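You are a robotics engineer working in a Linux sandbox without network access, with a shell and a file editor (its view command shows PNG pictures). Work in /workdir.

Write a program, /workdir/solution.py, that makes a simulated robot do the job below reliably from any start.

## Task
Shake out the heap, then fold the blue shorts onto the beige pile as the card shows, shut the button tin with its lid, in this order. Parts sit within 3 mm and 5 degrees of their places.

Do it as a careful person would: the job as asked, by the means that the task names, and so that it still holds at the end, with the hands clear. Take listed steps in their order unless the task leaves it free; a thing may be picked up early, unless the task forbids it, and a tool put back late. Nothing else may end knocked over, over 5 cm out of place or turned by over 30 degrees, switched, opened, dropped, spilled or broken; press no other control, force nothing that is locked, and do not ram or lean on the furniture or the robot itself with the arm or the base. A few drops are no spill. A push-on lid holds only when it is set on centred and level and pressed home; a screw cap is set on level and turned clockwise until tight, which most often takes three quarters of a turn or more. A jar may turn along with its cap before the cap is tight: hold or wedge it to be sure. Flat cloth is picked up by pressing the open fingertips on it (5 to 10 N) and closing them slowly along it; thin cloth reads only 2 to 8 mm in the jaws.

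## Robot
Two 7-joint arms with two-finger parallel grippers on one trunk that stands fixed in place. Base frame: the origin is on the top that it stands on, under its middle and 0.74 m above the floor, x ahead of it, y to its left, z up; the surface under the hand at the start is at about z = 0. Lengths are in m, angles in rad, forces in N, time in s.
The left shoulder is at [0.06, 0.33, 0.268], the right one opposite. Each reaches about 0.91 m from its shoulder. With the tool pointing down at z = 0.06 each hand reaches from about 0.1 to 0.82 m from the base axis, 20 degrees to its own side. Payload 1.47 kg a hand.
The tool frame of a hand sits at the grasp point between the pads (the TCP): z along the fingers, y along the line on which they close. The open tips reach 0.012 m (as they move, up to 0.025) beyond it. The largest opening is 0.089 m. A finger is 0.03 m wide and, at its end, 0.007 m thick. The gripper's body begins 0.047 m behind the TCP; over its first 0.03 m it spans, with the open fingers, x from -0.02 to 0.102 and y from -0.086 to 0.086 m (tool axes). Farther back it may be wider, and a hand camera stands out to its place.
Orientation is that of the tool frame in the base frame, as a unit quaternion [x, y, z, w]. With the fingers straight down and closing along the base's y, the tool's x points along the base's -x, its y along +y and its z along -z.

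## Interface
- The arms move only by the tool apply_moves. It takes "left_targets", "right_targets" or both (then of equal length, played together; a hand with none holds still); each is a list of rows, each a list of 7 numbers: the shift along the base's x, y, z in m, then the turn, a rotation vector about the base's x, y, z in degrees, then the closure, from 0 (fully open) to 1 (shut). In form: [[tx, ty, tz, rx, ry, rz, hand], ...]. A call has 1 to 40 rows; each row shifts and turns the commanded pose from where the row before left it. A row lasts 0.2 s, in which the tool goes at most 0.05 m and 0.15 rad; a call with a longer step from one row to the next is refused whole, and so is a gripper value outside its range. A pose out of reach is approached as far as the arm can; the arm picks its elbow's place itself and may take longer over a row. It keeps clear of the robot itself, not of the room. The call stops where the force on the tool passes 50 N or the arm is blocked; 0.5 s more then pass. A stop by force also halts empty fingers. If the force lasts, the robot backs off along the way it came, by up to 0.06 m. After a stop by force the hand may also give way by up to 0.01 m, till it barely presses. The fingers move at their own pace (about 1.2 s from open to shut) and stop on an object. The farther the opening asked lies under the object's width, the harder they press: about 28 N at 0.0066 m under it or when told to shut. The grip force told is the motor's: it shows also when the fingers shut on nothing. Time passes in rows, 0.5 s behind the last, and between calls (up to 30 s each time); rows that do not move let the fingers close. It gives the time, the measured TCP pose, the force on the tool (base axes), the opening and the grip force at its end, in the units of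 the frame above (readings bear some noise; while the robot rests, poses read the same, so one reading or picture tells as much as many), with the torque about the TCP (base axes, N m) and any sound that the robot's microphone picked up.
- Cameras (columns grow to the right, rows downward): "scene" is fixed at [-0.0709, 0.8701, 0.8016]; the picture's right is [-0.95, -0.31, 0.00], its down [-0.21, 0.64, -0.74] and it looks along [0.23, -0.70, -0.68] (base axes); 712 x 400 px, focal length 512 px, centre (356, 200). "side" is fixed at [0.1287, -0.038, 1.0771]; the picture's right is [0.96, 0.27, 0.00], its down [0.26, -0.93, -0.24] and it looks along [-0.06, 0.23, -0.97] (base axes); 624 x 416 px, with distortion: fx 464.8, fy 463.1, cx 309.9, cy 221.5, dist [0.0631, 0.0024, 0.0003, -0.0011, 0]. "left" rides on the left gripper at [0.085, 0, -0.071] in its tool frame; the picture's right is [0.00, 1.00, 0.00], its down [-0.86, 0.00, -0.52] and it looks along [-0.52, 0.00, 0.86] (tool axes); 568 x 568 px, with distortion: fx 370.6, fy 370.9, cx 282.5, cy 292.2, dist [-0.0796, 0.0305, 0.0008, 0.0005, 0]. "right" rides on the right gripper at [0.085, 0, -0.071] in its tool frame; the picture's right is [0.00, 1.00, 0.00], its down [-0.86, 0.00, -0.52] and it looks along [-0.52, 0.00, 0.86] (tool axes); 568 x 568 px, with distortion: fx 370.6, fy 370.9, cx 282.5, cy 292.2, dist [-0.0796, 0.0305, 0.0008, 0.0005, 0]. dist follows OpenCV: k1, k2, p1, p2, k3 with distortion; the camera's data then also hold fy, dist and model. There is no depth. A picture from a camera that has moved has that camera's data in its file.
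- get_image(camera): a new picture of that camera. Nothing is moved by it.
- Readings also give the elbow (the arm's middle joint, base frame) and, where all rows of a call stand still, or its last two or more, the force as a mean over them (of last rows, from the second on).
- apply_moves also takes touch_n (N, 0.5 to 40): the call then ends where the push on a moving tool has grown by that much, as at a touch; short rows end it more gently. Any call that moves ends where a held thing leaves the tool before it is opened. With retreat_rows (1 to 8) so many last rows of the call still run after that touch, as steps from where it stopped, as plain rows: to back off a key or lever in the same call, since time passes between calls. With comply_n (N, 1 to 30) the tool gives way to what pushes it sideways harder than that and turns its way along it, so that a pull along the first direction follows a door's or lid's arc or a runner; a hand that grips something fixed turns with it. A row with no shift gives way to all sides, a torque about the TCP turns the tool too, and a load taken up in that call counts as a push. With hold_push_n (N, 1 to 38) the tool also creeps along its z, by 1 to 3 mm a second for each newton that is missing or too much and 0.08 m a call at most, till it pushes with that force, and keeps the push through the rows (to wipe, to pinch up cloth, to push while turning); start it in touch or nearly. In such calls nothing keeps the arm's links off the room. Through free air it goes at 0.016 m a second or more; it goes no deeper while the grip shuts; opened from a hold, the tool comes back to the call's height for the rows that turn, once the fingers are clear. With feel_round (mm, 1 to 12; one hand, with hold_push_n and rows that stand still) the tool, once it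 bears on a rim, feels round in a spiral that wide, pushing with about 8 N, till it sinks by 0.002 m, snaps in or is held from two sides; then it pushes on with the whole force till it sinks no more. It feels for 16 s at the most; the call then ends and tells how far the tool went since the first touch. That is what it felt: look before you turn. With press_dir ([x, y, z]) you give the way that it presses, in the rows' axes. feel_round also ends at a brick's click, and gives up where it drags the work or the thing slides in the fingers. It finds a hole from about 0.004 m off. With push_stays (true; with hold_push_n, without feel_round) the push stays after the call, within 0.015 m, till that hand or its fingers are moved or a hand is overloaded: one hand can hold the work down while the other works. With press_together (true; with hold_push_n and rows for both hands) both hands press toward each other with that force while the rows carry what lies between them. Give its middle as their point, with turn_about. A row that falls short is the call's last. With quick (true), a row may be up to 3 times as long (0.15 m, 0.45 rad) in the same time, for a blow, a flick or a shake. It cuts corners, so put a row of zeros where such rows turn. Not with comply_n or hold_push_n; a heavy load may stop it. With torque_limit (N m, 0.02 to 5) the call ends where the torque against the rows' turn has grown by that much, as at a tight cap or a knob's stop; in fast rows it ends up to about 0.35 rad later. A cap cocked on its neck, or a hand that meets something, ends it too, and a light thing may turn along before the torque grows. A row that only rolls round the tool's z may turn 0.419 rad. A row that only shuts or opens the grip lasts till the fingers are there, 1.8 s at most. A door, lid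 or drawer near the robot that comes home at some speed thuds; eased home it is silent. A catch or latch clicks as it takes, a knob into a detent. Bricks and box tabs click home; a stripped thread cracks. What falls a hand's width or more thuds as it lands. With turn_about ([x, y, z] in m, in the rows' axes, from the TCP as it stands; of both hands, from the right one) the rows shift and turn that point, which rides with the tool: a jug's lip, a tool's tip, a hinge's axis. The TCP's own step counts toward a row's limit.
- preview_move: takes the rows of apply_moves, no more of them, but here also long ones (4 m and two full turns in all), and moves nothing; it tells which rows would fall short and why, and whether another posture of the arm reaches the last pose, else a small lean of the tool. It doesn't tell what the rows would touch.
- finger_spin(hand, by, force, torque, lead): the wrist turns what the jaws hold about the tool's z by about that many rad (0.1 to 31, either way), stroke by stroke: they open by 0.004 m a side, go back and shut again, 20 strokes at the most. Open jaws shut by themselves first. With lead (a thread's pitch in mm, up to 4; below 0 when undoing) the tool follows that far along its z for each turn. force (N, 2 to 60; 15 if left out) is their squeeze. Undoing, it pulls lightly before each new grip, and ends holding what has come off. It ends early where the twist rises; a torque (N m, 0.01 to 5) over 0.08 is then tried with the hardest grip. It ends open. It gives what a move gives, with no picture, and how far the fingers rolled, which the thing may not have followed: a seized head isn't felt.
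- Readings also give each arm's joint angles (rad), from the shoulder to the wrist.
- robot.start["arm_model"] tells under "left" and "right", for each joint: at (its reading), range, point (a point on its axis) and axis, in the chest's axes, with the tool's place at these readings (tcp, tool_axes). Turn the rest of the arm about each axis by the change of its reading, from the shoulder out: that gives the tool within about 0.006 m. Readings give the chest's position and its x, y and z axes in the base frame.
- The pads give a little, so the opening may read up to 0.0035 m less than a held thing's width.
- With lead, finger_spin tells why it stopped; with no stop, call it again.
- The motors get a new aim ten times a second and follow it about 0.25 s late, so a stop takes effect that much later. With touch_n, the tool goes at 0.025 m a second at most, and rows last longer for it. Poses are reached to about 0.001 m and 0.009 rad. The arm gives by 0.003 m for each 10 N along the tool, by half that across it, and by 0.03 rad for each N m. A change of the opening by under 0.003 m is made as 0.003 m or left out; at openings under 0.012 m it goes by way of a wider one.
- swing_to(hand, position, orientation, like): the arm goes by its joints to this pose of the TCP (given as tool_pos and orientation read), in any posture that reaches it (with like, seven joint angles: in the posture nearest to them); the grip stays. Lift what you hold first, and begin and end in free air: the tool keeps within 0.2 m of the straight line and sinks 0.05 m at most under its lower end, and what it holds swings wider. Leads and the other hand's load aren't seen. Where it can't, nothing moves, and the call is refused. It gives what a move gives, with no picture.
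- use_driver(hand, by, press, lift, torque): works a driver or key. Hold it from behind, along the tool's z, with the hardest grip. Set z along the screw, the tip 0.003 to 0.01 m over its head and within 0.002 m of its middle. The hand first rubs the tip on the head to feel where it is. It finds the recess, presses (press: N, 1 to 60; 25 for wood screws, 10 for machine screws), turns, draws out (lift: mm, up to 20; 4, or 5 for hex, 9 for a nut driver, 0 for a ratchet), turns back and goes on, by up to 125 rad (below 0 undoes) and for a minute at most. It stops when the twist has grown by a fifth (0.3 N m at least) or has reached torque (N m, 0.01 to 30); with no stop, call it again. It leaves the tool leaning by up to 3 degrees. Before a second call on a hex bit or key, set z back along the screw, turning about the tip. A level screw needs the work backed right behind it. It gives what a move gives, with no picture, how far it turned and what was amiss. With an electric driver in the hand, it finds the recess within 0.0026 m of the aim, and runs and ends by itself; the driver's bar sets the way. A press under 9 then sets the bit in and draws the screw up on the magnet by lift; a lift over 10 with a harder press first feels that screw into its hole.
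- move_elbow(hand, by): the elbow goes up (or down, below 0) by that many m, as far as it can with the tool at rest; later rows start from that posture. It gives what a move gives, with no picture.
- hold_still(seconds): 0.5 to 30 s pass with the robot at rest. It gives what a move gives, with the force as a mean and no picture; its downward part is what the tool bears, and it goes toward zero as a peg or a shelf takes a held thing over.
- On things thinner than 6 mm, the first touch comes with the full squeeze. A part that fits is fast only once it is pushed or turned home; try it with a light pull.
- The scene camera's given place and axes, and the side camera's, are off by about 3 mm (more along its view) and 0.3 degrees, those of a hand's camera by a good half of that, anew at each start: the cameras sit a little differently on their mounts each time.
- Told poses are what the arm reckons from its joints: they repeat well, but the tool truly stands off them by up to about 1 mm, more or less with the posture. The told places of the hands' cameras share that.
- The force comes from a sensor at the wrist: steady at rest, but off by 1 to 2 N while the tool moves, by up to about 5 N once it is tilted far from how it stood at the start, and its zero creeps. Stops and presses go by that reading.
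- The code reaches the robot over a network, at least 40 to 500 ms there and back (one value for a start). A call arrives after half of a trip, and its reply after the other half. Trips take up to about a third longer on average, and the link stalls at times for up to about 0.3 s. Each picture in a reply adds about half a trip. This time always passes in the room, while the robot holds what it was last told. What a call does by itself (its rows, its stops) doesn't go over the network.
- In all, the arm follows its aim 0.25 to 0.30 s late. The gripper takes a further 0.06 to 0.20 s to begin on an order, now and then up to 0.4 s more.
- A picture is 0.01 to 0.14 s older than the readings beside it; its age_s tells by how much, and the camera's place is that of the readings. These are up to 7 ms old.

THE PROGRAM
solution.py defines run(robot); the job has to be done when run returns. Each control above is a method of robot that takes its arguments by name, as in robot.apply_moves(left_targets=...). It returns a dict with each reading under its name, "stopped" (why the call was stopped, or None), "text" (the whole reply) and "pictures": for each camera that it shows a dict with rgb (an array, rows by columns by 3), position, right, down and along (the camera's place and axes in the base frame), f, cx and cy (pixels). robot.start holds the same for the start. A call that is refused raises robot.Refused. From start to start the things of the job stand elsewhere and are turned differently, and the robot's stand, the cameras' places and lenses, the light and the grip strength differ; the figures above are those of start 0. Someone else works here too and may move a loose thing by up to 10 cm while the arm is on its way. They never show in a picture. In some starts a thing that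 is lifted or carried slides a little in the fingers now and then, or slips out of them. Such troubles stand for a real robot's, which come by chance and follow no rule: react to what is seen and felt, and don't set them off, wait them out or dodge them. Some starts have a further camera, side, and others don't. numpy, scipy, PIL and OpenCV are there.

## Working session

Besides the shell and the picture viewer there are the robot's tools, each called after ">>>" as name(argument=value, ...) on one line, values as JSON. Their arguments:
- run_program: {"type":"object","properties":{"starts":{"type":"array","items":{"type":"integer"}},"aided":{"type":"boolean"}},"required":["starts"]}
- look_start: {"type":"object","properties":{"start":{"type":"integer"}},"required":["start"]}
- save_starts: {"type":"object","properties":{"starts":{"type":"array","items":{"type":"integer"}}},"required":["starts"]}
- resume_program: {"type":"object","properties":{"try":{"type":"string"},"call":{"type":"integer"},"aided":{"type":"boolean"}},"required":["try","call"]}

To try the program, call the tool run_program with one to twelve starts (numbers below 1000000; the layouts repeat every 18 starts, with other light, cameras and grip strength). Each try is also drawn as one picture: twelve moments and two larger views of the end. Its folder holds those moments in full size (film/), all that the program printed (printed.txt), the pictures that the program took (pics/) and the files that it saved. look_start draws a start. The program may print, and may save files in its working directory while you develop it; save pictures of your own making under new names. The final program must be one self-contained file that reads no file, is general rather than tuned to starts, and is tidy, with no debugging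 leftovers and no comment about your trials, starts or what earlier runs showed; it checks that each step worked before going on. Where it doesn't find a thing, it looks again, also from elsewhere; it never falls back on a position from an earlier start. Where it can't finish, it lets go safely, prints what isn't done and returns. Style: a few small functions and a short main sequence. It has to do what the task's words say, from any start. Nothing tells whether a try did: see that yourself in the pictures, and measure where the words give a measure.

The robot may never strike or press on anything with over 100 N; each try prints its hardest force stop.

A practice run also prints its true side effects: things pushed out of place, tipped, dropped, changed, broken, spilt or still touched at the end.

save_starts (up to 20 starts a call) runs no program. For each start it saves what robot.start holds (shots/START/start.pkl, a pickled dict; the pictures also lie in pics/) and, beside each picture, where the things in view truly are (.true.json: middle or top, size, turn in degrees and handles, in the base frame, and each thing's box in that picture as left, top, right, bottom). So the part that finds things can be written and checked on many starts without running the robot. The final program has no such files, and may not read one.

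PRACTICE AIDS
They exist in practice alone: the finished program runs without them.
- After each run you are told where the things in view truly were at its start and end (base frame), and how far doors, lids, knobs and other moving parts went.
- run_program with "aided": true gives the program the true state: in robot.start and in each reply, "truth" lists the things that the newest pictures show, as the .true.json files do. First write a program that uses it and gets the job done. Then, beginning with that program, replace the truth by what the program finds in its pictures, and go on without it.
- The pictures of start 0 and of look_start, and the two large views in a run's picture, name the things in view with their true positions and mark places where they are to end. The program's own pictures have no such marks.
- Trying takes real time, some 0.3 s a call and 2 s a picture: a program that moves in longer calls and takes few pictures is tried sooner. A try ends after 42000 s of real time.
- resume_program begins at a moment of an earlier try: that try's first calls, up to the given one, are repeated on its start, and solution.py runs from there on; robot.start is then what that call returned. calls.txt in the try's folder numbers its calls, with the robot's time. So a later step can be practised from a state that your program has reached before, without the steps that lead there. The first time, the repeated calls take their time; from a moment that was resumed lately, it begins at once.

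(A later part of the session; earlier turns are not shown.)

```bash
cd /workdir; ls; wc -l main.py dev.py; cat main.py
```

```text
band.py
base.py
core.py
dbg.py
dev.py
dry.py
e.py
e_kin.py
e_lid.py
fake.py
fake1.py
kin.py
lg.py
lib.py
log.txt
main.py
mk.py
mock.py
mont.py
old
ov.py
pics
pile.py
runs
shots
solution.py
start0
t.py
v
  566 main.py
  123 dev.py
  689 total
"""Shakes out the blue shorts, folds them onto the pile and shuts the button tin."""
import cv2
import numpy as np
from scipy import ndimage
from scipy.spatial.transform import Rotation as Rot

HANDS = ("left", "right")
SIDE = {"left": 1, "right": -1}
OTHER = {"left": "right", "right": "left"}
SHOULDER = {h: np.array([0.06, 0.33 * s, 0.268]) for h, s in SIDE.items()}
FULL = 0.089
TIPS = 0.024
TABLE_EDGE = 0.485
PILE_TOP, BOARD_TOP = 0.04, 0.01

# Outlines as (down from the waist, out from the centre line).
WAIST, HEM_SPAN, FOLD_AT = 0.185, 0.60, 0.275
HALF = np.array([[0, 0], [0, WAIST], [0.04, WAIST], [0.29, 0.285], [0.465, 0.30], [0.465, 0.07], [0.29, 0]])
FOLDED = np.array([[0, 0], [0, 0.19], [0.04, 0.19], [0.075, 0.205], [0.075, 0.30], [0.24, 0.29], [0.27, 0.278], [0.27, 0]])
BOARD = np.array([[-0.02, -0.01], [-0.02, 0.335], [0.285, 0.335], [0.285, -0.01]])

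CELL = 0.002
GX, GY = np.meshgrid(np.arange(0.0, 0.62, CELL), np.arange(-0.66, 0.66, CELL), indexing="ij")
GRID = np.stack([GX, GY], -1)

P = dict(lean=70, spread=0.86, bite=0.022, shakes=2, gap2=0.045, lean2=30, lift1=0.12, xw=0.175, fold_at=FOLD_AT, plan="c", tilt=10)


class Trouble(Exception):
    """A step did not work."""


def note(*args, **more):
    pass


# ---------------------------------------------------------------- geometry

def unit(v):
    return np.asarray(v, float) / (np.linalg.norm(v) + 1e-12)


def heading(deg):
    return np.array([np.cos(np.radians(deg)), np.sin(np.radians(deg))])


def bearing(v):
    return np.degrees(np.arctan2(v[1], v[0]))


class Frame:
    """Axes on the table: the first points down the garment from its waist, the second to the left."""

    def __init__(self, origin, angle):
        self.origin, self.angle = np.asarray(origin, float), angle
        self.axes = np.array([heading(angle), heading(angle + 90)])

    def at(self, down, out):
        return self.origin + np.array([down, out]) @ self.axes

    def local(self, points):
        return (points - self.origin) @ self.axes.T

    def mask(self, outline):
        cells = (self.origin + outline @ self.axes - GRID[0, 0]) / CELL
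        return cv2.fillPoly(np.zeros(GX.shape, np.uint8), [np.round(cells[:, ::-1]).astype(np.int32)], 1) > 0


# ---------------------------------------------------------------- arms

def attitude(hand, state):
    """Tool orientation for a state (x, y, z, yaw, lean x, lean y, opening), leaned further if out of reach."""
    upright = Rot.from_euler("z", state[3], degrees=True) * Rot.from_quat([1, 0, 0, 0])
    arm = state[:3] - SHOULDER[hand]

    def leaned(extra):
        lean = np.radians(state[4:6] + extra * unit(arm[:2]))
        return Rot.from_rotvec([lean[1], -lean[0], 0]) * upright

    def span(extra):
        along = leaned(extra).apply([0, 0, 1])
        back = arm - 0.247 * along
        axial = back @ along
        return np.hypot(axial, np.sqrt(max(back @ back - axial ** 2, 0)) - 0.076)

    extra = 0.0
    while span(extra) > 0.625 and extra < 110:
        extra += 1.0
    while extra <= 0 and span(extra) < 0.17 and extra > -45:
        extra -= 1.0
    return leaned(extra)


class Arms:
    """Both hands, moved along straight lines between states."""

    def __init__(self, robot):
        self.robot, self.now = robot, robot.start
        self.state, self.sent = {}, {}

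    def tcp(self, hand):
        return np.array(self.now[hand + "_tool_pos"], float)

    def width(self, hand):
        return self.now[hand + "_gripper_width"]

    def picture(self, camera):
        return self.robot.get_image(camera=camera)["pictures"][camera]

    def sync(self, hand):
        self.state[hand][:3] = self.tcp(hand)
        self.sent[hand] = (self.tcp(hand), Rot.from_quat(self.now[hand + "_orientation"]))

    def swing(self, hand, at, yaw, lean, gap):
        state = np.array([*at, yaw, *lean, gap], float)
        azimuth = np.radians(bearing(state[:2] - SHOULDER[hand][:2])) * -SIDE[hand]
        try:
            self.now = self.robot.swing_to(hand=hand, position=state[:3].tolist(), like=[azimuth, -0.5, 0, 1.8, 0, 1.2, 0],
                                           orientation=attitude(hand, state).as_quat().tolist())
        except self.robot.Refused:
            return self.move({hand: dict(at=state)}, speed=0.08)
        self.state[hand] = state
        self.sync(hand)

    def goal(self, hand, at=(), z=None, up=0.0, yaw=None, lean=None, gap=None):
        s = self.state[hand].copy()
        s[:len(at)] = at
        for part, value in ((2, z), (3, yaw), (slice(4, 6), lean), (6, gap)):
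            if value is not None:
                s[part] = value
        s[2] += up
        return s

    def rows(self, goals, speed, count):
        """Rows that take the hands from their states to these goals together."""
        turn = 0.14 if speed <= 0.05 else 0.3
        while True:
            rows, ends = {h: [] for h in goals}, {}
            for h, goal in goals.items():
                pos, rot = self.sent[h]
                off = (attitude(h, self.state[h]).inv() * rot).as_rotvec()
                for share in np.arange(1, count + 1) / count:
                    s = self.state[h] + (goal - self.state[h]) * share
                    r = attitude(h, s) * Rot.from_rotvec(off * (1 - share))
                    rows[h].append([*(s[:3] - pos), *(r * rot.inv()).as_rotvec(degrees=True), np.clip(1 - s[6] / FULL, 0, 1)])
                    pos, rot = s[:3], r
                ends[h] = (pos, rot)
            steps = np.concatenate(list(rows.values()))
            over = max(np.linalg.norm(steps[:, :3], axis=1).max() / speed,
                       np.radians(np.linalg.norm(steps[:, 3:6], axis=1).max()) / turn)
            if over <= 1 or count > 200:
                self.state.update(goals)
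                self.sent.update(ends)
                return rows
            count = max(count + 1, int(count * min(over, 2)))

    def move(self, *legs, speed=0.045, **options):
        """Each leg maps hands to changes (at, z, up, yaw, lean, gap) and may set speed or rows. True if all was done."""
        hands = [h for h in HANDS if any(h in leg for leg in legs)]
        rows = {h: [] for h in hands}
        for leg in legs:
            goals = {h: self.goal(h, **leg.get(h, {})) for h in hands}
            if leg.get("speed", speed) > 0.05:
                options["quick"] = True
            for h, more in self.rows(goals, leg.get("speed", speed), leg.get("rows", 1)).items():
                rows[h] += more
        for first in range(0, len(rows[hands[0]]), 40):
            targets = {h + "_targets": np.array(rows[h][first:first + 40]).tolist() for h in hands}
            self.now = self.robot.apply_moves(**targets, **options)
            if self.now["stopped"]:
                break
        short = max(np.linalg.norm(self.tcp(h) - self.sent[h][0]) for h in hands) > 0.008
        note("move", arms=self, hands=hands)
        if short or self.now["stopped"] or "hold_push_n" in options:
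            for h in hands:
                self.sync(h)
        return not (short or self.now["stopped"])

    def carry(self, holders, *legs, **options):
        """A move after which these hands must still hold cloth."""
        done = self.move(*legs, **options)
        if any(self.width(h) < 0.0005 for h in holders):
            raise Trouble("the cloth is not in the fingers")
        return done


def overhead(hand, x, y, height=0.5):
    """Goal at which the hand's camera looks straight down on (x, y)."""
    yaw = bearing(np.array([x, y]) - SHOULDER[hand][:2]) * 0.5
    return dict(at=[*(np.array([x, y]) - 0.036 * heading(yaw)), height - 0.105], yaw=yaw, lean=31 * heading(yaw), gap=FULL)


def sideways(hand, target, back, z, turn=90, lean=40):
    """Goal at which the open hand points in at target from its own side, with its camera underneath."""
    yaw = turn * SIDE[hand]
    return dict(at=[*(target[:2] + back * heading(yaw)), z], yaw=yaw, lean=-lean * heading(yaw), gap=FULL)


def shake(hands, times, depth=0.09):
    return [{**{h: dict(up=s * depth) for h in hands}, "speed": 0.14} for _ in range(times) for s in (-1, 0, 1, 0)]


# ---------------------------------------------------------------- pictures

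def project(pic, points):
    d = np.asarray(points, float) - pic["position"]
    depth = np.maximum(d @ pic["along"], 1e-3)
    x, y = d @ pic["right"] / depth, d @ pic["down"] / depth
    k1, k2, p1, p2, k3 = pic.get("dist", np.zeros(5))
    r = np.minimum(x * x + y * y, 2.0)
    s = 1 + k1 * r + k2 * r * r + k3 * r ** 3
    x, y = x * s + 2 * p1 * x * y + p2 * (r + 2 * x * x), y * s + p1 * (r + 2 * y * y) + 2 * p2 * x * y
    return np.stack([pic["cx"] + pic["f"] * x, pic["cy"] + pic.get("fy", pic["f"]) * y], -1)


def sample(pic, image, points):
    uv = project(pic, points).astype(np.float32)
    return cv2.remap(image, uv[..., 0], uv[..., 1], cv2.INTER_LINEAR)


def unhidden(pic):
    """Pixels of a hand's picture that its open fingers leave free."""
    rows, cols = np.indices(pic["rgb"].shape[:2])
    x, y = (cols - pic["cx"]) / pic["f"], (rows - pic["cy"]) / pic["f"]
    return (((abs(x) < 0.34) | (y < 0.12)) & (y < 0.68)).astype(np.float32)


def blue(pic, least):
    rgb = cv2.GaussianBlur(pic["rgb"].astype(np.float32), (0, 0), 0.8)
    tint = (rgb[..., 2] - rgb[..., 0]) / (rgb[..., 2] + rgb[..., 0] + 10)
    return ((tint > least) & (rgb.min(2) < 215) & ((tint > 0) | (rgb.max(2) < 150))).astype(np.float32)


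def largest(mask):
    labels, count = ndimage.label(mask)
    return labels == 1 + np.argmax(np.bincount(labels.ravel())[1:]) if count else mask


def plane(z):
    return np.dstack([GX, GY, np.broadcast_to(z, GX.shape)])


def find_pile(pic):
    """The pile's frame, with the origin at the right end of its waistband."""
    rgb = cv2.GaussianBlur(sample(pic, pic["rgb"], plane(PILE_TOP)).astype(np.float32), (0, 0), 0.8) + 5
    r, g, b = np.log(rgb).transpose(2, 0, 1)
    olive = (g - r > -0.29) & (g - r < -0.06) & (b - g < -0.27) & (r > 4) & (r < 5.5)
    core = largest(ndimage.binary_erosion(olive, iterations=15))
    if not core.any():
        return None
    alike = (abs(g - r - np.median((g - r)[core])) < 0.055) & (abs(r - np.median(r[core]) + 0.1) < 0.28)
    mask = ndimage.binary_fill_holes(largest(ndimage.binary_opening(alike, iterations=3)))
    rim = GRID[mask & ~ndimage.binary_erosion(mask)]

    def on_edges(angle):
        reach = Frame([0, 0], angle).local(rim) * [1, -1]
        return np.exp(-((reach - np.percentile(reach, 94, axis=0)) / 0.002) ** 2).sum()

    turned = Frame([0, 0], max(np.arange(-30, 30, 0.25), key=on_edges))
    down, out = turned.local(rim).T
    far, right = np.percentile(down, 94) + CELL / 2, np.percentile(out, 6) - CELL / 2
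    if not (0.24 < far - np.percentile(down, 5) < 0.31 and 0.24 < np.percentile(out, 99) - right < 0.36):
        return None
    return Frame(turned.at(far - FOLDED[:, 0].max(), right), turned.angle)


def ground(pile):
    """Height of what cloth would lie on, over the grid."""
    return np.maximum(BOARD_TOP * pile.mask(BOARD), PILE_TOP * pile.mask(FOLDED))


def cloth_map(pics, pile, thickness=0.005):
    """Where the shorts lie; each cell is taken from the nearest camera that sees it."""
    points = plane(ndimage.gaussian_filter(ground(pile), 5) + thickness)
    cloth, nearest = np.zeros(GX.shape, bool), np.full(GX.shape, np.inf)
    for pic in pics:
        far = np.linalg.norm(GRID - pic["position"][:2], axis=2)
        better = (sample(pic, unhidden(pic), points) > 0.5) & (far < nearest)
        cloth[better], nearest[better] = sample(pic, blue(pic, -0.05), points)[better] > 0.5, far[better]
    cloth &= np.hypot(GX, GY) > 0.09
    return ndimage.binary_fill_holes(largest(ndimage.binary_opening(cloth, iterations=2)))


def hanging_cloth(pics, axis, step=0.004):
    """Points below the hand that look like cloth from all sides."""
    x, y, z = np.mgrid[-0.17:0.17:step, -0.17:0.17:step, 0.06:0.44:step]
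    points = np.stack([x + axis[0], y + axis[1], z], -1)
    votes = 0
    for pic in pics:
        vote = np.where(cv2.dilate(blue(pic, -0.2), np.ones((5, 5))) > 0, 1, -9) * unhidden(pic)
        votes += sample(pic, vote.astype(np.float32), points.reshape(-1, z.shape[2], 3)).reshape(z.shape)
    return points[largest(votes > 1.5)]


def lowest_tip(points):
    """The point a finger's width above the lowest end of a hanging cloth."""
    low = points[points[:, 2] < points[:, 2].min() + 0.006]
    end = low[np.argmin(np.linalg.norm(low - np.median(low, axis=0), axis=1))]
    near = points[(points[:, 2] < end[2] + 0.025) & (np.linalg.norm(points - end, axis=1) < 0.04)]
    return np.array([*near.mean(0)[:2], end[2] + P["bite"]])


def overlap(cloth, frame, outline, upto):
    """Share that the cloth has in common with an outline, on the table and down to upto."""
    zone = (frame.local(GRID)[..., 0] < upto) & (GX < TABLE_EDGE)
    shape = frame.mask(outline)
    return (cloth & shape & zone).sum() / max(((cloth | shape) & zone).sum(), 1)


def edge_at(points, down, side):
    """How far the cloth reaches to one side at some distance from the waist."""
    row = points[abs(points[:, 0] - down) < 0.015, 1]
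    if not len(row):
        raise Trouble("the shorts do not lie as they should")
    return side * np.percentile(side * row, 99)


# ---------------------------------------------------------------- cloth

def locate_pile(arms):
    for x, y, height in ((0.36, -0.36, 0.465), (0.34, -0.28, 0.55), (0.30, -0.40, 0.55)):
        arms.move({"right": overhead("right", x, y, height)}, speed=0.08)
        pile = find_pile(arms.picture("right"))
        if pile:
            return pile
    raise Trouble("the pile is not seen")


def survey(arms, pile, y, thickness=0.005):
    """Map of the shorts from both hands, held over the table on either side of y."""
    arms.move({h: overhead(h, 0.32, y + 0.17 * SIDE[h]) for h in HANDS}, speed=0.08)
    cloth = cloth_map([arms.picture(h) for h in HANDS], pile, thickness)
    if cloth.sum() * CELL ** 2 < 0.01:
        raise Trouble("the shorts are not seen")
    return cloth


def pinch(arms, pile, spots, gap, thickness=0.006):
    """Press the open fingertips on the cloth at the spots (hand: place, yaw) and close them along it."""
    floor = ground(pile)
    under = {h: floor[np.linalg.norm(GRID - at, axis=2) < 0.025 + gap / 2] for h, (at, _) in spots.items()}
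    start = {h: under[h].max() + thickness + TIPS + 0.004 for h in spots}
    sink = max(start[h] - TIPS - under[h].min() for h in spots)
    arms.move({**{h: dict(at=[*at, start[h] + 0.08], yaw=yaw, lean=[0, 0], gap=gap) for h, (at, yaw) in spots.items()}, "speed": 0.08},
              {h: dict(z=start[h]) for h in spots})
    still = {h: {} for h in spots}
    arms.carry(spots, {**still, "rows": int(sink / 0.0032) + 1}, {**{h: dict(gap=0.0, up=0.0005) for h in spots}, "rows": 5}, still,
               hold_push_n=6)


def top_of(hand):
    return np.array([0.35, 0.08 if hand == "left" else -0.05, 0.84])


def take_heap(arms, pile):
    """Pinch the shorts at a tip of their outline; tells which hand has them."""
    cloth = survey(arms, pile, 0.03, 0.02)
    points = GRID[cloth & (GX > 0.15) & (GX < TABLE_EDGE - 0.02)]
    middle = points.mean(0)
    tip = points[np.argmax(np.linalg.norm(points - middle, axis=1))]
    inward = unit(points[np.linalg.norm(points - tip, axis=1) < 0.07].mean(0) - tip)
    spot = tip + 0.025 * inward
    hand = "left" if spot[1] > 0 else "right"
    if np.linalg.norm(spot - SHOULDER[hand][:2]) < 0.22:
        hand = OTHER[hand]
    arms.move({OTHER[hand]: overhead(OTHER[hand], 0.36, 0.42 * -SIDE[hand])}, speed=0.08)
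    pinch(arms, pile, {hand: (spot, (bearing(inward) + 90) % 180 - 90)}, gap=0.055, thickness=0.02)
    arms.carry([hand], {hand: dict(up=0.12)})
    return hand


def find_lowest(arms, holder):
    """Hang the shorts from one hand, shake them and find their lowest tip with the other hand's camera."""
    free, top = OTHER[holder], top_of(holder)
    arms.carry([holder], {holder: dict(at=top, yaw=60 * SIDE[holder], lean=[0, 0]), free: sideways(free, top, 0.28, 0.32, 110), "speed": 0.07},
               *shake([holder], P["shakes"]), {holder: {}, "rows": 4})
    for _ in range(3):
        pics = [arms.picture(free)]
        arms.move({free: sideways(free, top, 0.28, 0.32, 65)}, speed=0.08)
        pics.append(arms.picture(free))
        points = hanging_cloth(pics, top)
        bottom = points[:, 2].min() if len(points) > 150 else 0.45
        note("hang", arms=arms, holder=holder, bottom=bottom)
        if bottom < 0.24:
            arms.move({free: sideways(free, lowest_tip(points), 0.17, bottom + 0.05, 90, 50)}, speed=0.08)
            points = hanging_cloth(pics + [arms.picture(free)], top)
            if len(points) > 150:
                return note("tip", arms=arms, holder=holder, points=points) or lowest_tip(points)
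        arms.carry([holder], {holder: dict(up=min(0.18 - bottom, 0)), free: sideways(free, top, 0.28, 0.32, 110), "speed": 0.07}, {holder: {}, "rows": 2})
    raise Trouble("the hanging shorts are not seen")


def take_lowest(arms, holder):
    """Grip the lowest tip with the free hand; tells how far it hung below the other."""
    free = OTHER[holder]
    for _ in range(2):
        tip = find_lowest(arms, holder)
        arms.move({free: sideways(free, tip, 0.04, tip[2] - 0.05, 90, P["lean"])},
                  {free: sideways(free, tip, 0.0, tip[2] - 0.045, 90, P["lean"])}, {free: dict(z=tip[2]), "speed": 0.025})
        note("before grip", arms=arms, free=free)
        arms.move({free: dict(gap=0.0)})
        note("gripped", arms=arms, free=free)
        if arms.width(free) > 0.0005:
            return np.linalg.norm(arms.tcp(holder) - arms.tcp(free))
        arms.move({free: dict(gap=FULL)}, {free: sideways(free, tip, 0.15, tip[2])})
    raise Trouble("the lowest tip was missed")


def hand_over(arms, giver, length):
    """Bring the lower hand up, and open the other once it is below."""
    taker, top = OTHER[giver], top_of(OTHER[giver])
    apart = max(0.22, 0.5 * length)

    def pair(z_giver, z_taker):
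        return {h: dict(at=[top[0], 0.02 + SIDE[h] * apart / 2, z], yaw=90 * SIDE[h], lean=[0, -35 * SIDE[h]])
                for h, z in ((giver, z_giver), (taker, z_taker))}

    arms.carry([taker], pair(0.5, 0.5), pair(0.35, 0.35 + 0.6 * length), {giver: dict(gap=FULL)},
               {giver: sideways(giver, top, 0.28, 0.32, 90)}, speed=0.07)
    return taker


def at_hem_corner(arms, holder, length, before):
    return length > 0.62 and before > 0.62


def lay_open(arms, pile, length):
    """Shake the shorts by both outer hem corners and draw them out on the table, waist first."""
    half, y = length * P["spread"] / 2, pile.at(0.135, 0.46)[1]

    def pair(x, z):
        return {h: dict(at=[x, y + SIDE[h] * half, z], yaw=90 * SIDE[h], lean=[0, 0]) for h in HANDS}

    arms.carry(HANDS, {**pair(0.33, 0.62), "speed": 0.07}, *shake(HANDS, 3))
    note("spread", arms=arms)
    x = P["xw"]
    arms.carry(HANDS, pair(x - 0.01, 0.56), {"rows": 2}, pair(x, 0.47), pair(x + 0.2, 0.29), pair(x + 0.36, 0.15), pair(x + 0.425, 0.07))
    note("laid held", arms=arms)
    arms.move({h: dict(gap=FULL) for h in HANDS}, {h: dict(up=0.15) for h in HANDS})
    return y


def shake_out(arms, pile):
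    """Go from lowest tip to lowest tip until the hands have both outer hem corners, then lay the shorts open."""
    holder, before = take_heap(arms, pile), 0.0
    for _ in range(5):
        length = take_lowest(arms, holder)
        if at_hem_corner(arms, holder, length, before):
            break
        holder, before = hand_over(arms, holder, length), length
    return lay_open(arms, pile, length)


def open_shorts(arms, pile, y):
    """Frame and points of the shorts, which must lie open."""
    cloth = survey(arms, pile, y)
    points = GRID[cloth]
    right, left = (points[np.argmax(points @ [-1, 0.75 * side])] for side in (-1, 1))
    shorts = Frame((left + right) / 2, bearing(left - right) - 90)
    fit = overlap(cloth, shorts, np.vstack([HALF, HALF[::-1] * [1, -1]]), 0.28)
    note("open", arms=arms, cloth=cloth, frame=shorts, fit=fit, waist=np.linalg.norm(left - right))
    if fit < 0.7 or abs(shorts.angle) > 20:
        raise Trouble("the shorts do not lie open")
    return shorts, shorts.local(points)


def fold_legs(arms, pile, y):
    """Lay the right half on the left one, by its waist corner and its hip."""
    shorts, local = open_shorts(arms, pile, y)
    downs = {"right": min(0.255, TABLE_EDGE - 0.03 - shorts.at(0, -0.27)[0]), "left": 0.025}
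    if P["plan"] == "y":
        del downs["right"]
        arms.swing("right", **overhead("right", 0.40, -0.50))
    edges = {h: (edge_at(local, down, -1), edge_at(local, down, 1)) for h, down in downs.items()}
    spots = {h: (shorts.at(downs[h], edges[h][0] + 0.008), shorts.angle) for h in downs}
    for h, (at, yaw) in spots.items():
        arms.swing(h, [*at, 0.14], yaw, [0, 0], FULL)
    pinch(arms, pile, spots, gap=0.04)

    def swept(turn, rise=0.0, out=0.0):
        legs = {}
        for h, (source, target) in edges.items():
            middle, radius = (source + target) / 2, (target - source) / 2 - 0.025
            z = TIPS + 0.015 + PILE_TOP * (1 - turn / 180) + P["lift1"] * np.sin(np.radians(turn)) + rise
            legs[h] = dict(at=[*shorts.at(downs[h], middle - radius * np.cos(np.radians(turn)) + out), z],
                           lean=[0, -25 * SIDE[h] * min(turn / 90, 1)])
        return legs

    arms.carry(spots, *[swept(turn) for turn in (25, 55, 90, 125, 155, 180)])
    note("leg held", arms=arms)
    arms.move({h: dict(gap=0.03) for h in spots}, {**swept(180, out=0.05), "speed": 0.025}, swept(180, 0.08, 0.05))
    if P["plan"] == "y":
        return relay(arms, pile, shorts, y)
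    arms.move({"right": dict(at=[0.45, y - 0.1, 0.25]), "speed": 0.08})
    return y + 0.1


def relay(arms, pile, shorts, y):
    arms.move({"left": dict(at=[0.27, y + 0.22, 0.2], yaw=60, lean=[0, 0]), "right": dict(at=[0.3, y - 0.1, 0.25], yaw=-60, lean=[0, 0])}, speed=0.08)
    note("half", arms=arms)
    pinch(arms, pile, {"left": (shorts.at(0.012, 0.165), 90), "right": (shorts.at(0.012, 0.025), -90)}, gap=0.045, thickness=0.015)
    span = 0.14

    def pair(x, z, tilt=0.0, wider=0.0):
        return {"right": dict(at=[x, y + 0.025, z]), "left": dict(at=[x, y + 0.025 + (span + wider) * np.cos(tilt), z - span * np.sin(tilt)])}

    arms.carry(HANDS, pair(0.25, 0.2), pair(0.42, 0.56), speed=0.07)
    arms.carry(HANDS, pair(0.42, 0.56, wider=0.04), touch_n=3)
    span = np.linalg.norm(arms.tcp("left") - arms.tcp("right")) - 0.004
    tilt = np.radians(P["tilt"])
    arms.carry(HANDS, pair(0.42, 0.58, tilt), *shake(HANDS, 3))
    note("waist hold", arms=arms, span=span)
    arms.carry(HANDS, pair(0.54, 0.56, tilt), pair(0.55, 0.30, tilt), pair(0.45, 0.13, tilt), pair(0.30, 0.08), pair(P["xw"] + 0.015, 0.04))
    arms.move({h: dict(gap=0.04) for h in HANDS}, {h: dict(up=0.12) for h in HANDS})
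    return y + 0.1


def fold_onto_pile(arms, pile, y):
    """Lift the doubled shorts by their fold line and draw them out on the pile, waistband on top."""
    cloth = survey(arms, pile, y)
    points = GRID[cloth]
    corner = points[np.argmax(points @ [-1, -1])]
    rough = Frame(corner, 0).local(points)
    downs = np.arange(0.04, 0.25, 0.02)
    slope, offset = np.polyfit(downs, [edge_at(rough, down, -1) for down in downs], 1)
    shorts = Frame(corner + [0, offset], np.degrees(np.arctan(slope)))
    local = shorts.local(points)
    shorts = Frame(shorts.at(np.percentile(local[(local[:, 1] > 0.02) & (local[:, 1] < 0.17), 0], 1), 0), shorts.angle)
    local = shorts.local(points)
    fit = overlap(cloth, shorts, HALF, 0.28)
    down = min(P["fold_at"], TABLE_EDGE - 0.022 - max(shorts.at(0, 0)[0], shorts.at(0, 0.27)[0]))
    outs = {"right": edge_at(local, down, -1) + 0.02, "left": edge_at(local, down, 1) - 0.028}
    note("doubled", arms=arms, cloth=cloth, frame=shorts, fit=fit, down=down, outs=outs)
    if fit < 0.7:
        raise Trouble("the legs do not lie on each other")
    pinch(arms, pile, {h: (shorts.at(down, outs[h]), shorts.angle + 90 * SIDE[h]) for h in HANDS}, gap=P["gap2"], thickness=0.01)
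    span = outs["left"] - outs["right"]

    def pair(frame, down, out, z, lean=0.0, wider=0.0):
        return {h: dict(at=[*frame.at(down, out + (span + wider) * (h == "left")), z], yaw=frame.angle + 90 * SIDE[h],
                        lean=-lean * frame.axes[0]) for h in HANDS}

    arms.carry(HANDS, pair(shorts, down - 0.04, outs["right"], 0.2), pair(shorts, down - 0.1, outs["right"], 0.42))
    arms.carry(HANDS, pair(shorts, down - 0.1, outs["right"], 0.42, wider=0.05), touch_n=3)
    span = np.linalg.norm(arms.tcp("left") - arms.tcp("right")) - 0.006
    note("stretched", arms=arms, span=span)
    lean, far = P["lean2"], FOLDED[:, 0].max()
    arms.carry(HANDS, pair(shorts, down - 0.1, outs["right"], 0.42), *shake(HANDS, 2, 0.06),
               {**pair(pile, 0.12, 0.02, 0.39, lean), "speed": 0.06})
    note("over pile", arms=arms)
    arms.carry(HANDS, pair(pile, 0.015, 0.02, 0.35, lean))
    arms.carry(HANDS, pair(pile, 0.02, 0.02, 0.31, lean), pair(pile, 0.13, 0.02, 0.21, lean), pair(pile, far - 0.04, 0.02, 0.115, lean),
               pair(pile, far, 0.02, PILE_TOP + TIPS + 0.018, lean), speed=0.03)
    note("on pile", arms=arms)
    arms.move({h: dict(gap=0.05) for h in HANDS}, pair(pile, far + 0.03, 0.02, 0.2))
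    note("done", arms=arms, pile=pile)


def run(robot):
    arms = Arms(robot)
    arms.swing("right", **overhead("right", 0.36, -0.36, 0.465))
    arms.swing("left", **overhead("left", 0.32, 0.2))
    pile = locate_pile(arms)
    y = shake_out(arms, pile)
    y = fold_legs(arms, pile, y)
    fold_onto_pile(arms, pile, y)
```

```bash
cd /workdir; cat dev.py; cat mk.py; cat lg.py; ls runs; ls runs/012_start0 runs/012_start0/pics | head -100
```

```text
# ================= development hooks
import time, traceback
T0 = time.time()
LOG = open("log.txt", "w", buffering=1)
SEEN = {}


def log(*a):
    LOG.write(" ".join(str(x) for x in a).replace(", ", ",") + "\n")


def r3(v):
    return np.round(np.asarray(v, float), 3).tolist()


def _picture(self, camera):
    g = self.robot.get_image(camera=camera)
    SEEN.update({t["name"]: t for t in g.get("truth", [])})
    return g["pictures"][camera]


Arms.picture = _picture
_am = Arms.__init__


class Counted:
    def __init__(self, robot):
        self.r, self.n = robot, 0
        self.start, self.Refused = robot.start, robot.Refused

    def __getattr__(self, name):
        def call(**kw):
            self.n += 1
            return getattr(self.r, name)(**kw)
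        return call


def true(arms, tag, cams=("scene",)):
    for c in cams:
        if c in arms.robot.start["pictures"]:
            arms.picture(c)
    t = SEEN.get("blue shorts")
    if t:
        log(f"#{arms.robot.n}", tag, "TRUE", t["own_corners"], "neck", t["neck"], "open", t["lies_open"], "top", t["top_z"],
            {k: v for k, v in t.items() if k not in ("own_corners", "neck", "lies_open", "top_z", "name", "centre", "box", "corners")} or "")
        return np.array(t["own_corners"])
    log(f"#{arms.robot.n}", tag)


def note(tag, arms=None, **k):
    if tag == "move":
        L = arms.now
        out = f"  #{arms.robot.n} t{L['time']:.1f} r{time.time()-T0:.0f}"
        for h in k["hands"]:
            e = arms.tcp(h) - arms.sent[h][0]
            a = (Rot.from_quat(L[h + "_orientation"]) * arms.sent[h][1].inv()).magnitude()
            out += f" | {h[0]} {r3(arms.tcp(h))} w{1000*arms.width(h):.1f} F{L[h+'_ft_force']}"
            if np.linalg.norm(e) > 0.008 or a > 0.06:
                out += f" OFF {r3(e)} {a:.2f} q{np.round(L[h+'_joint angles'],2).tolist()}"
        log(out, *[l[:260] for l in L["text"].split("\n") if not l.startswith(("left_", "right_", "chest", "time", "left joints", "right joints"))])
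    elif tag == "hang":
        true(arms, f"hang {k['holder']} {r3(arms.tcp(k['holder']))} bottom {k['bottom']:.3f}", ())
    elif tag == "tip":
        tip = lowest_tip(k["points"])
        T = true(arms, f"tip {r3(tip)} n{len(k['points'])}", ())
        if T is not None and AID:
            d = np.linalg.norm(T - arms.tcp(k["holder"]), axis=1)
            if d[:2].min() < 0.07:
                other = T[1 - d[:2].argmin()]
                if np.linalg.norm(other - tip) > 0.045 and other[2] < tip[2] + 0.05:
                    pts = k["points"]; near = pts[np.linalg.norm(pts - other, axis=1) < 0.04]
                    if len(near) > 10:
                        log("AID tip", r3(lowest_tip(near)))
                        return tuple(lowest_tip(near))
    elif tag in ("before grip", "gripped"):
        true(arms, tag + f" {r3(arms.tcp(k['free']))} w{1000*arms.width(k['free']):.1f}", (k["free"],))
    elif tag in ("open", "doubled"):
        true(arms, f"{tag} origin {r3(k['frame'].origin)} angle {k['frame'].angle:.1f} " + " ".join(f"{n}={v}" for n, v in k.items() if n not in ("cloth", "frame")), ())
    elif tag == "done":
        pile = k["pile"]
        arms.move({"right": overhead("right", *pile.at(0.15, 0.12), 0.5), "left": overhead("left", 0.36, 0.15)}, speed=0.08)
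        true(arms, f"done pile {r3(pile.origin)} {pile.angle}", ("right", "left", "scene"))
        log(SEEN.get("blue shorts"))
        arms.move({"right": sideways("right", pile.at(0.13, 0), 0.12, 0.1, 90, 45)}, speed=0.06)
        arms.picture("right")
    else:
        true(arms, tag + " " + " ".join(f"{n}={v}" for n, v in k.items()), ("scene", "side"))


_at_hem = at_hem_corner


def at_hem_corner(arms, holder, length, before):
    t = SEEN.get("blue shorts")
    if not (t and AID):
        return _at_hem(arms, holder, length, before)
    T = np.array(t["own_corners"])
    d = [np.linalg.norm(T - arms.tcp(h), axis=1) for h in (holder, OTHER[holder])]
    log("length", round(length, 3), "holder", r3(d[0]), "free", r3(d[1]))
    return all(x[:2].min() < 0.08 for x in d) and d[0][:2].argmin() != d[1][:2].argmin()


_run = run


def run(robot):
    key = round(robot.start["right_tool_pos"][2], 4)
    P.update(VARIANTS.get(key, {}))
    log(key, P)
    robot = Counted(robot)
    try:
        _run(robot)
        print("finished")
    except Exception as e:
        log(traceback.format_exc()[-600:])
        print("ended:", repr(e)[:200])
        for c in ("scene", "left", "right"):
            robot.get_image(camera=c)


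AID = True
import sys,pickle
"""mk.py '{start: {...}}' : builds solution.py = main + dev + variants"""
V=eval(sys.argv[1]) if len(sys.argv)>1 else {}
keys={round(pickle.load(open(f'shots/{n}/start.pkl','rb'))['right_tool_pos'][2],4):v for n,v in V.items()}
assert len(keys)==len(V)
open('solution.py','w').write(open('main.py').read()+open('dev.py').read()+f'VARIANTS = {keys!r}\n'+(sys.argv[2] if len(sys.argv)>2 else ''))
import sys,re
for s in sys.argv[2:]:
    print('==',s)
    for l in open(f'runs/{sys.argv[1]}_start{s}/log.txt'):
        l=l.rstrip()
        if l.startswith('  #'):
            if 'OFF' in l or 'stop' in l or 'left the' in l or 'slip' in l or re.search(r'\] [a-zA-Z]{2}',l): print(re.sub(r' F\[[^]]*\]','',l)[:250])
        elif l.startswith(('#','AID','length')): print(re.sub(r'np.float64\((-?\d\.\d{1,3})\d*\)',r'\1',re.sub(r'(\d\.\d{3})\d+',r'\1',l)).replace('0.','.').replace(' TRUE','')[:250])
002_start6
003_start6
004_start0
004_start1
004_start2
004_start3
004_start4
004_start5
006_start1
006_start11
006_start13
006_start14
006_start17
006_start22
006_start3
006_start31
006_start4
006_start6
006_start8
006_start9
007_start0
007_start1
008_start2
008_start3
009_start13
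009_start8
009_start9
010_start0
010_start13
010_start3
010_start8
010_start9
011_start0
011_start13
011_start3
011_start4
011_start8
011_start9
012_start0
012_start1
012_start11
012_start13
012_start17
012_start2
012_start3
012_start4
012_start5
012_start6
012_start8
012_start9
runs/012_start0:
calls.txt
film
film.png
log.txt
pics
printed.txt
solution.py

runs/012_start0/pics:
000_left.json
000_left.png
000_right.json
000_right.png
000_scene.json
000_scene.png
000_side.json
000_side.png
005_right.json
005_right.png
007_left.json
007_left.png
008_right.json
008_right.png
017_left.json
017_left.png
019_left.json
019_left.png
022_left.json
022_left.png
024_left.json
024_left.png
027_left.json
027_left.png
029_left.json
029_left.png
032_left.json
032_left.png
036_right.json
036_right.png
039_right.json
039_right.png
041_right.json
041_right.png
044_right.json
044_right.png
047_right.json
047_right.png
050_scene.json
050_scene.png
051_side.json
051_side.png
054_scene.json
054_scene.png
055_side.json
055_side.png
059_left.json
059_left.png
060_right.json
060_right.png
068_scene.json
068_scene.png
069_side.json
069_side.png
074_left.json
074_left.png
075_right.json
075_right.png
081_scene.json
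081_scene.png
082_side.json
082_side.png
084_scene.json
084_scene.png
085_side.json
085_side.png
088_scene.json
088_scene.png
089_side.json
089_side.png
092_right.json
092_right.png
094_left.json
094_left.png
095_scene.json
095_scene.png
097_right.json
097_right.png
```

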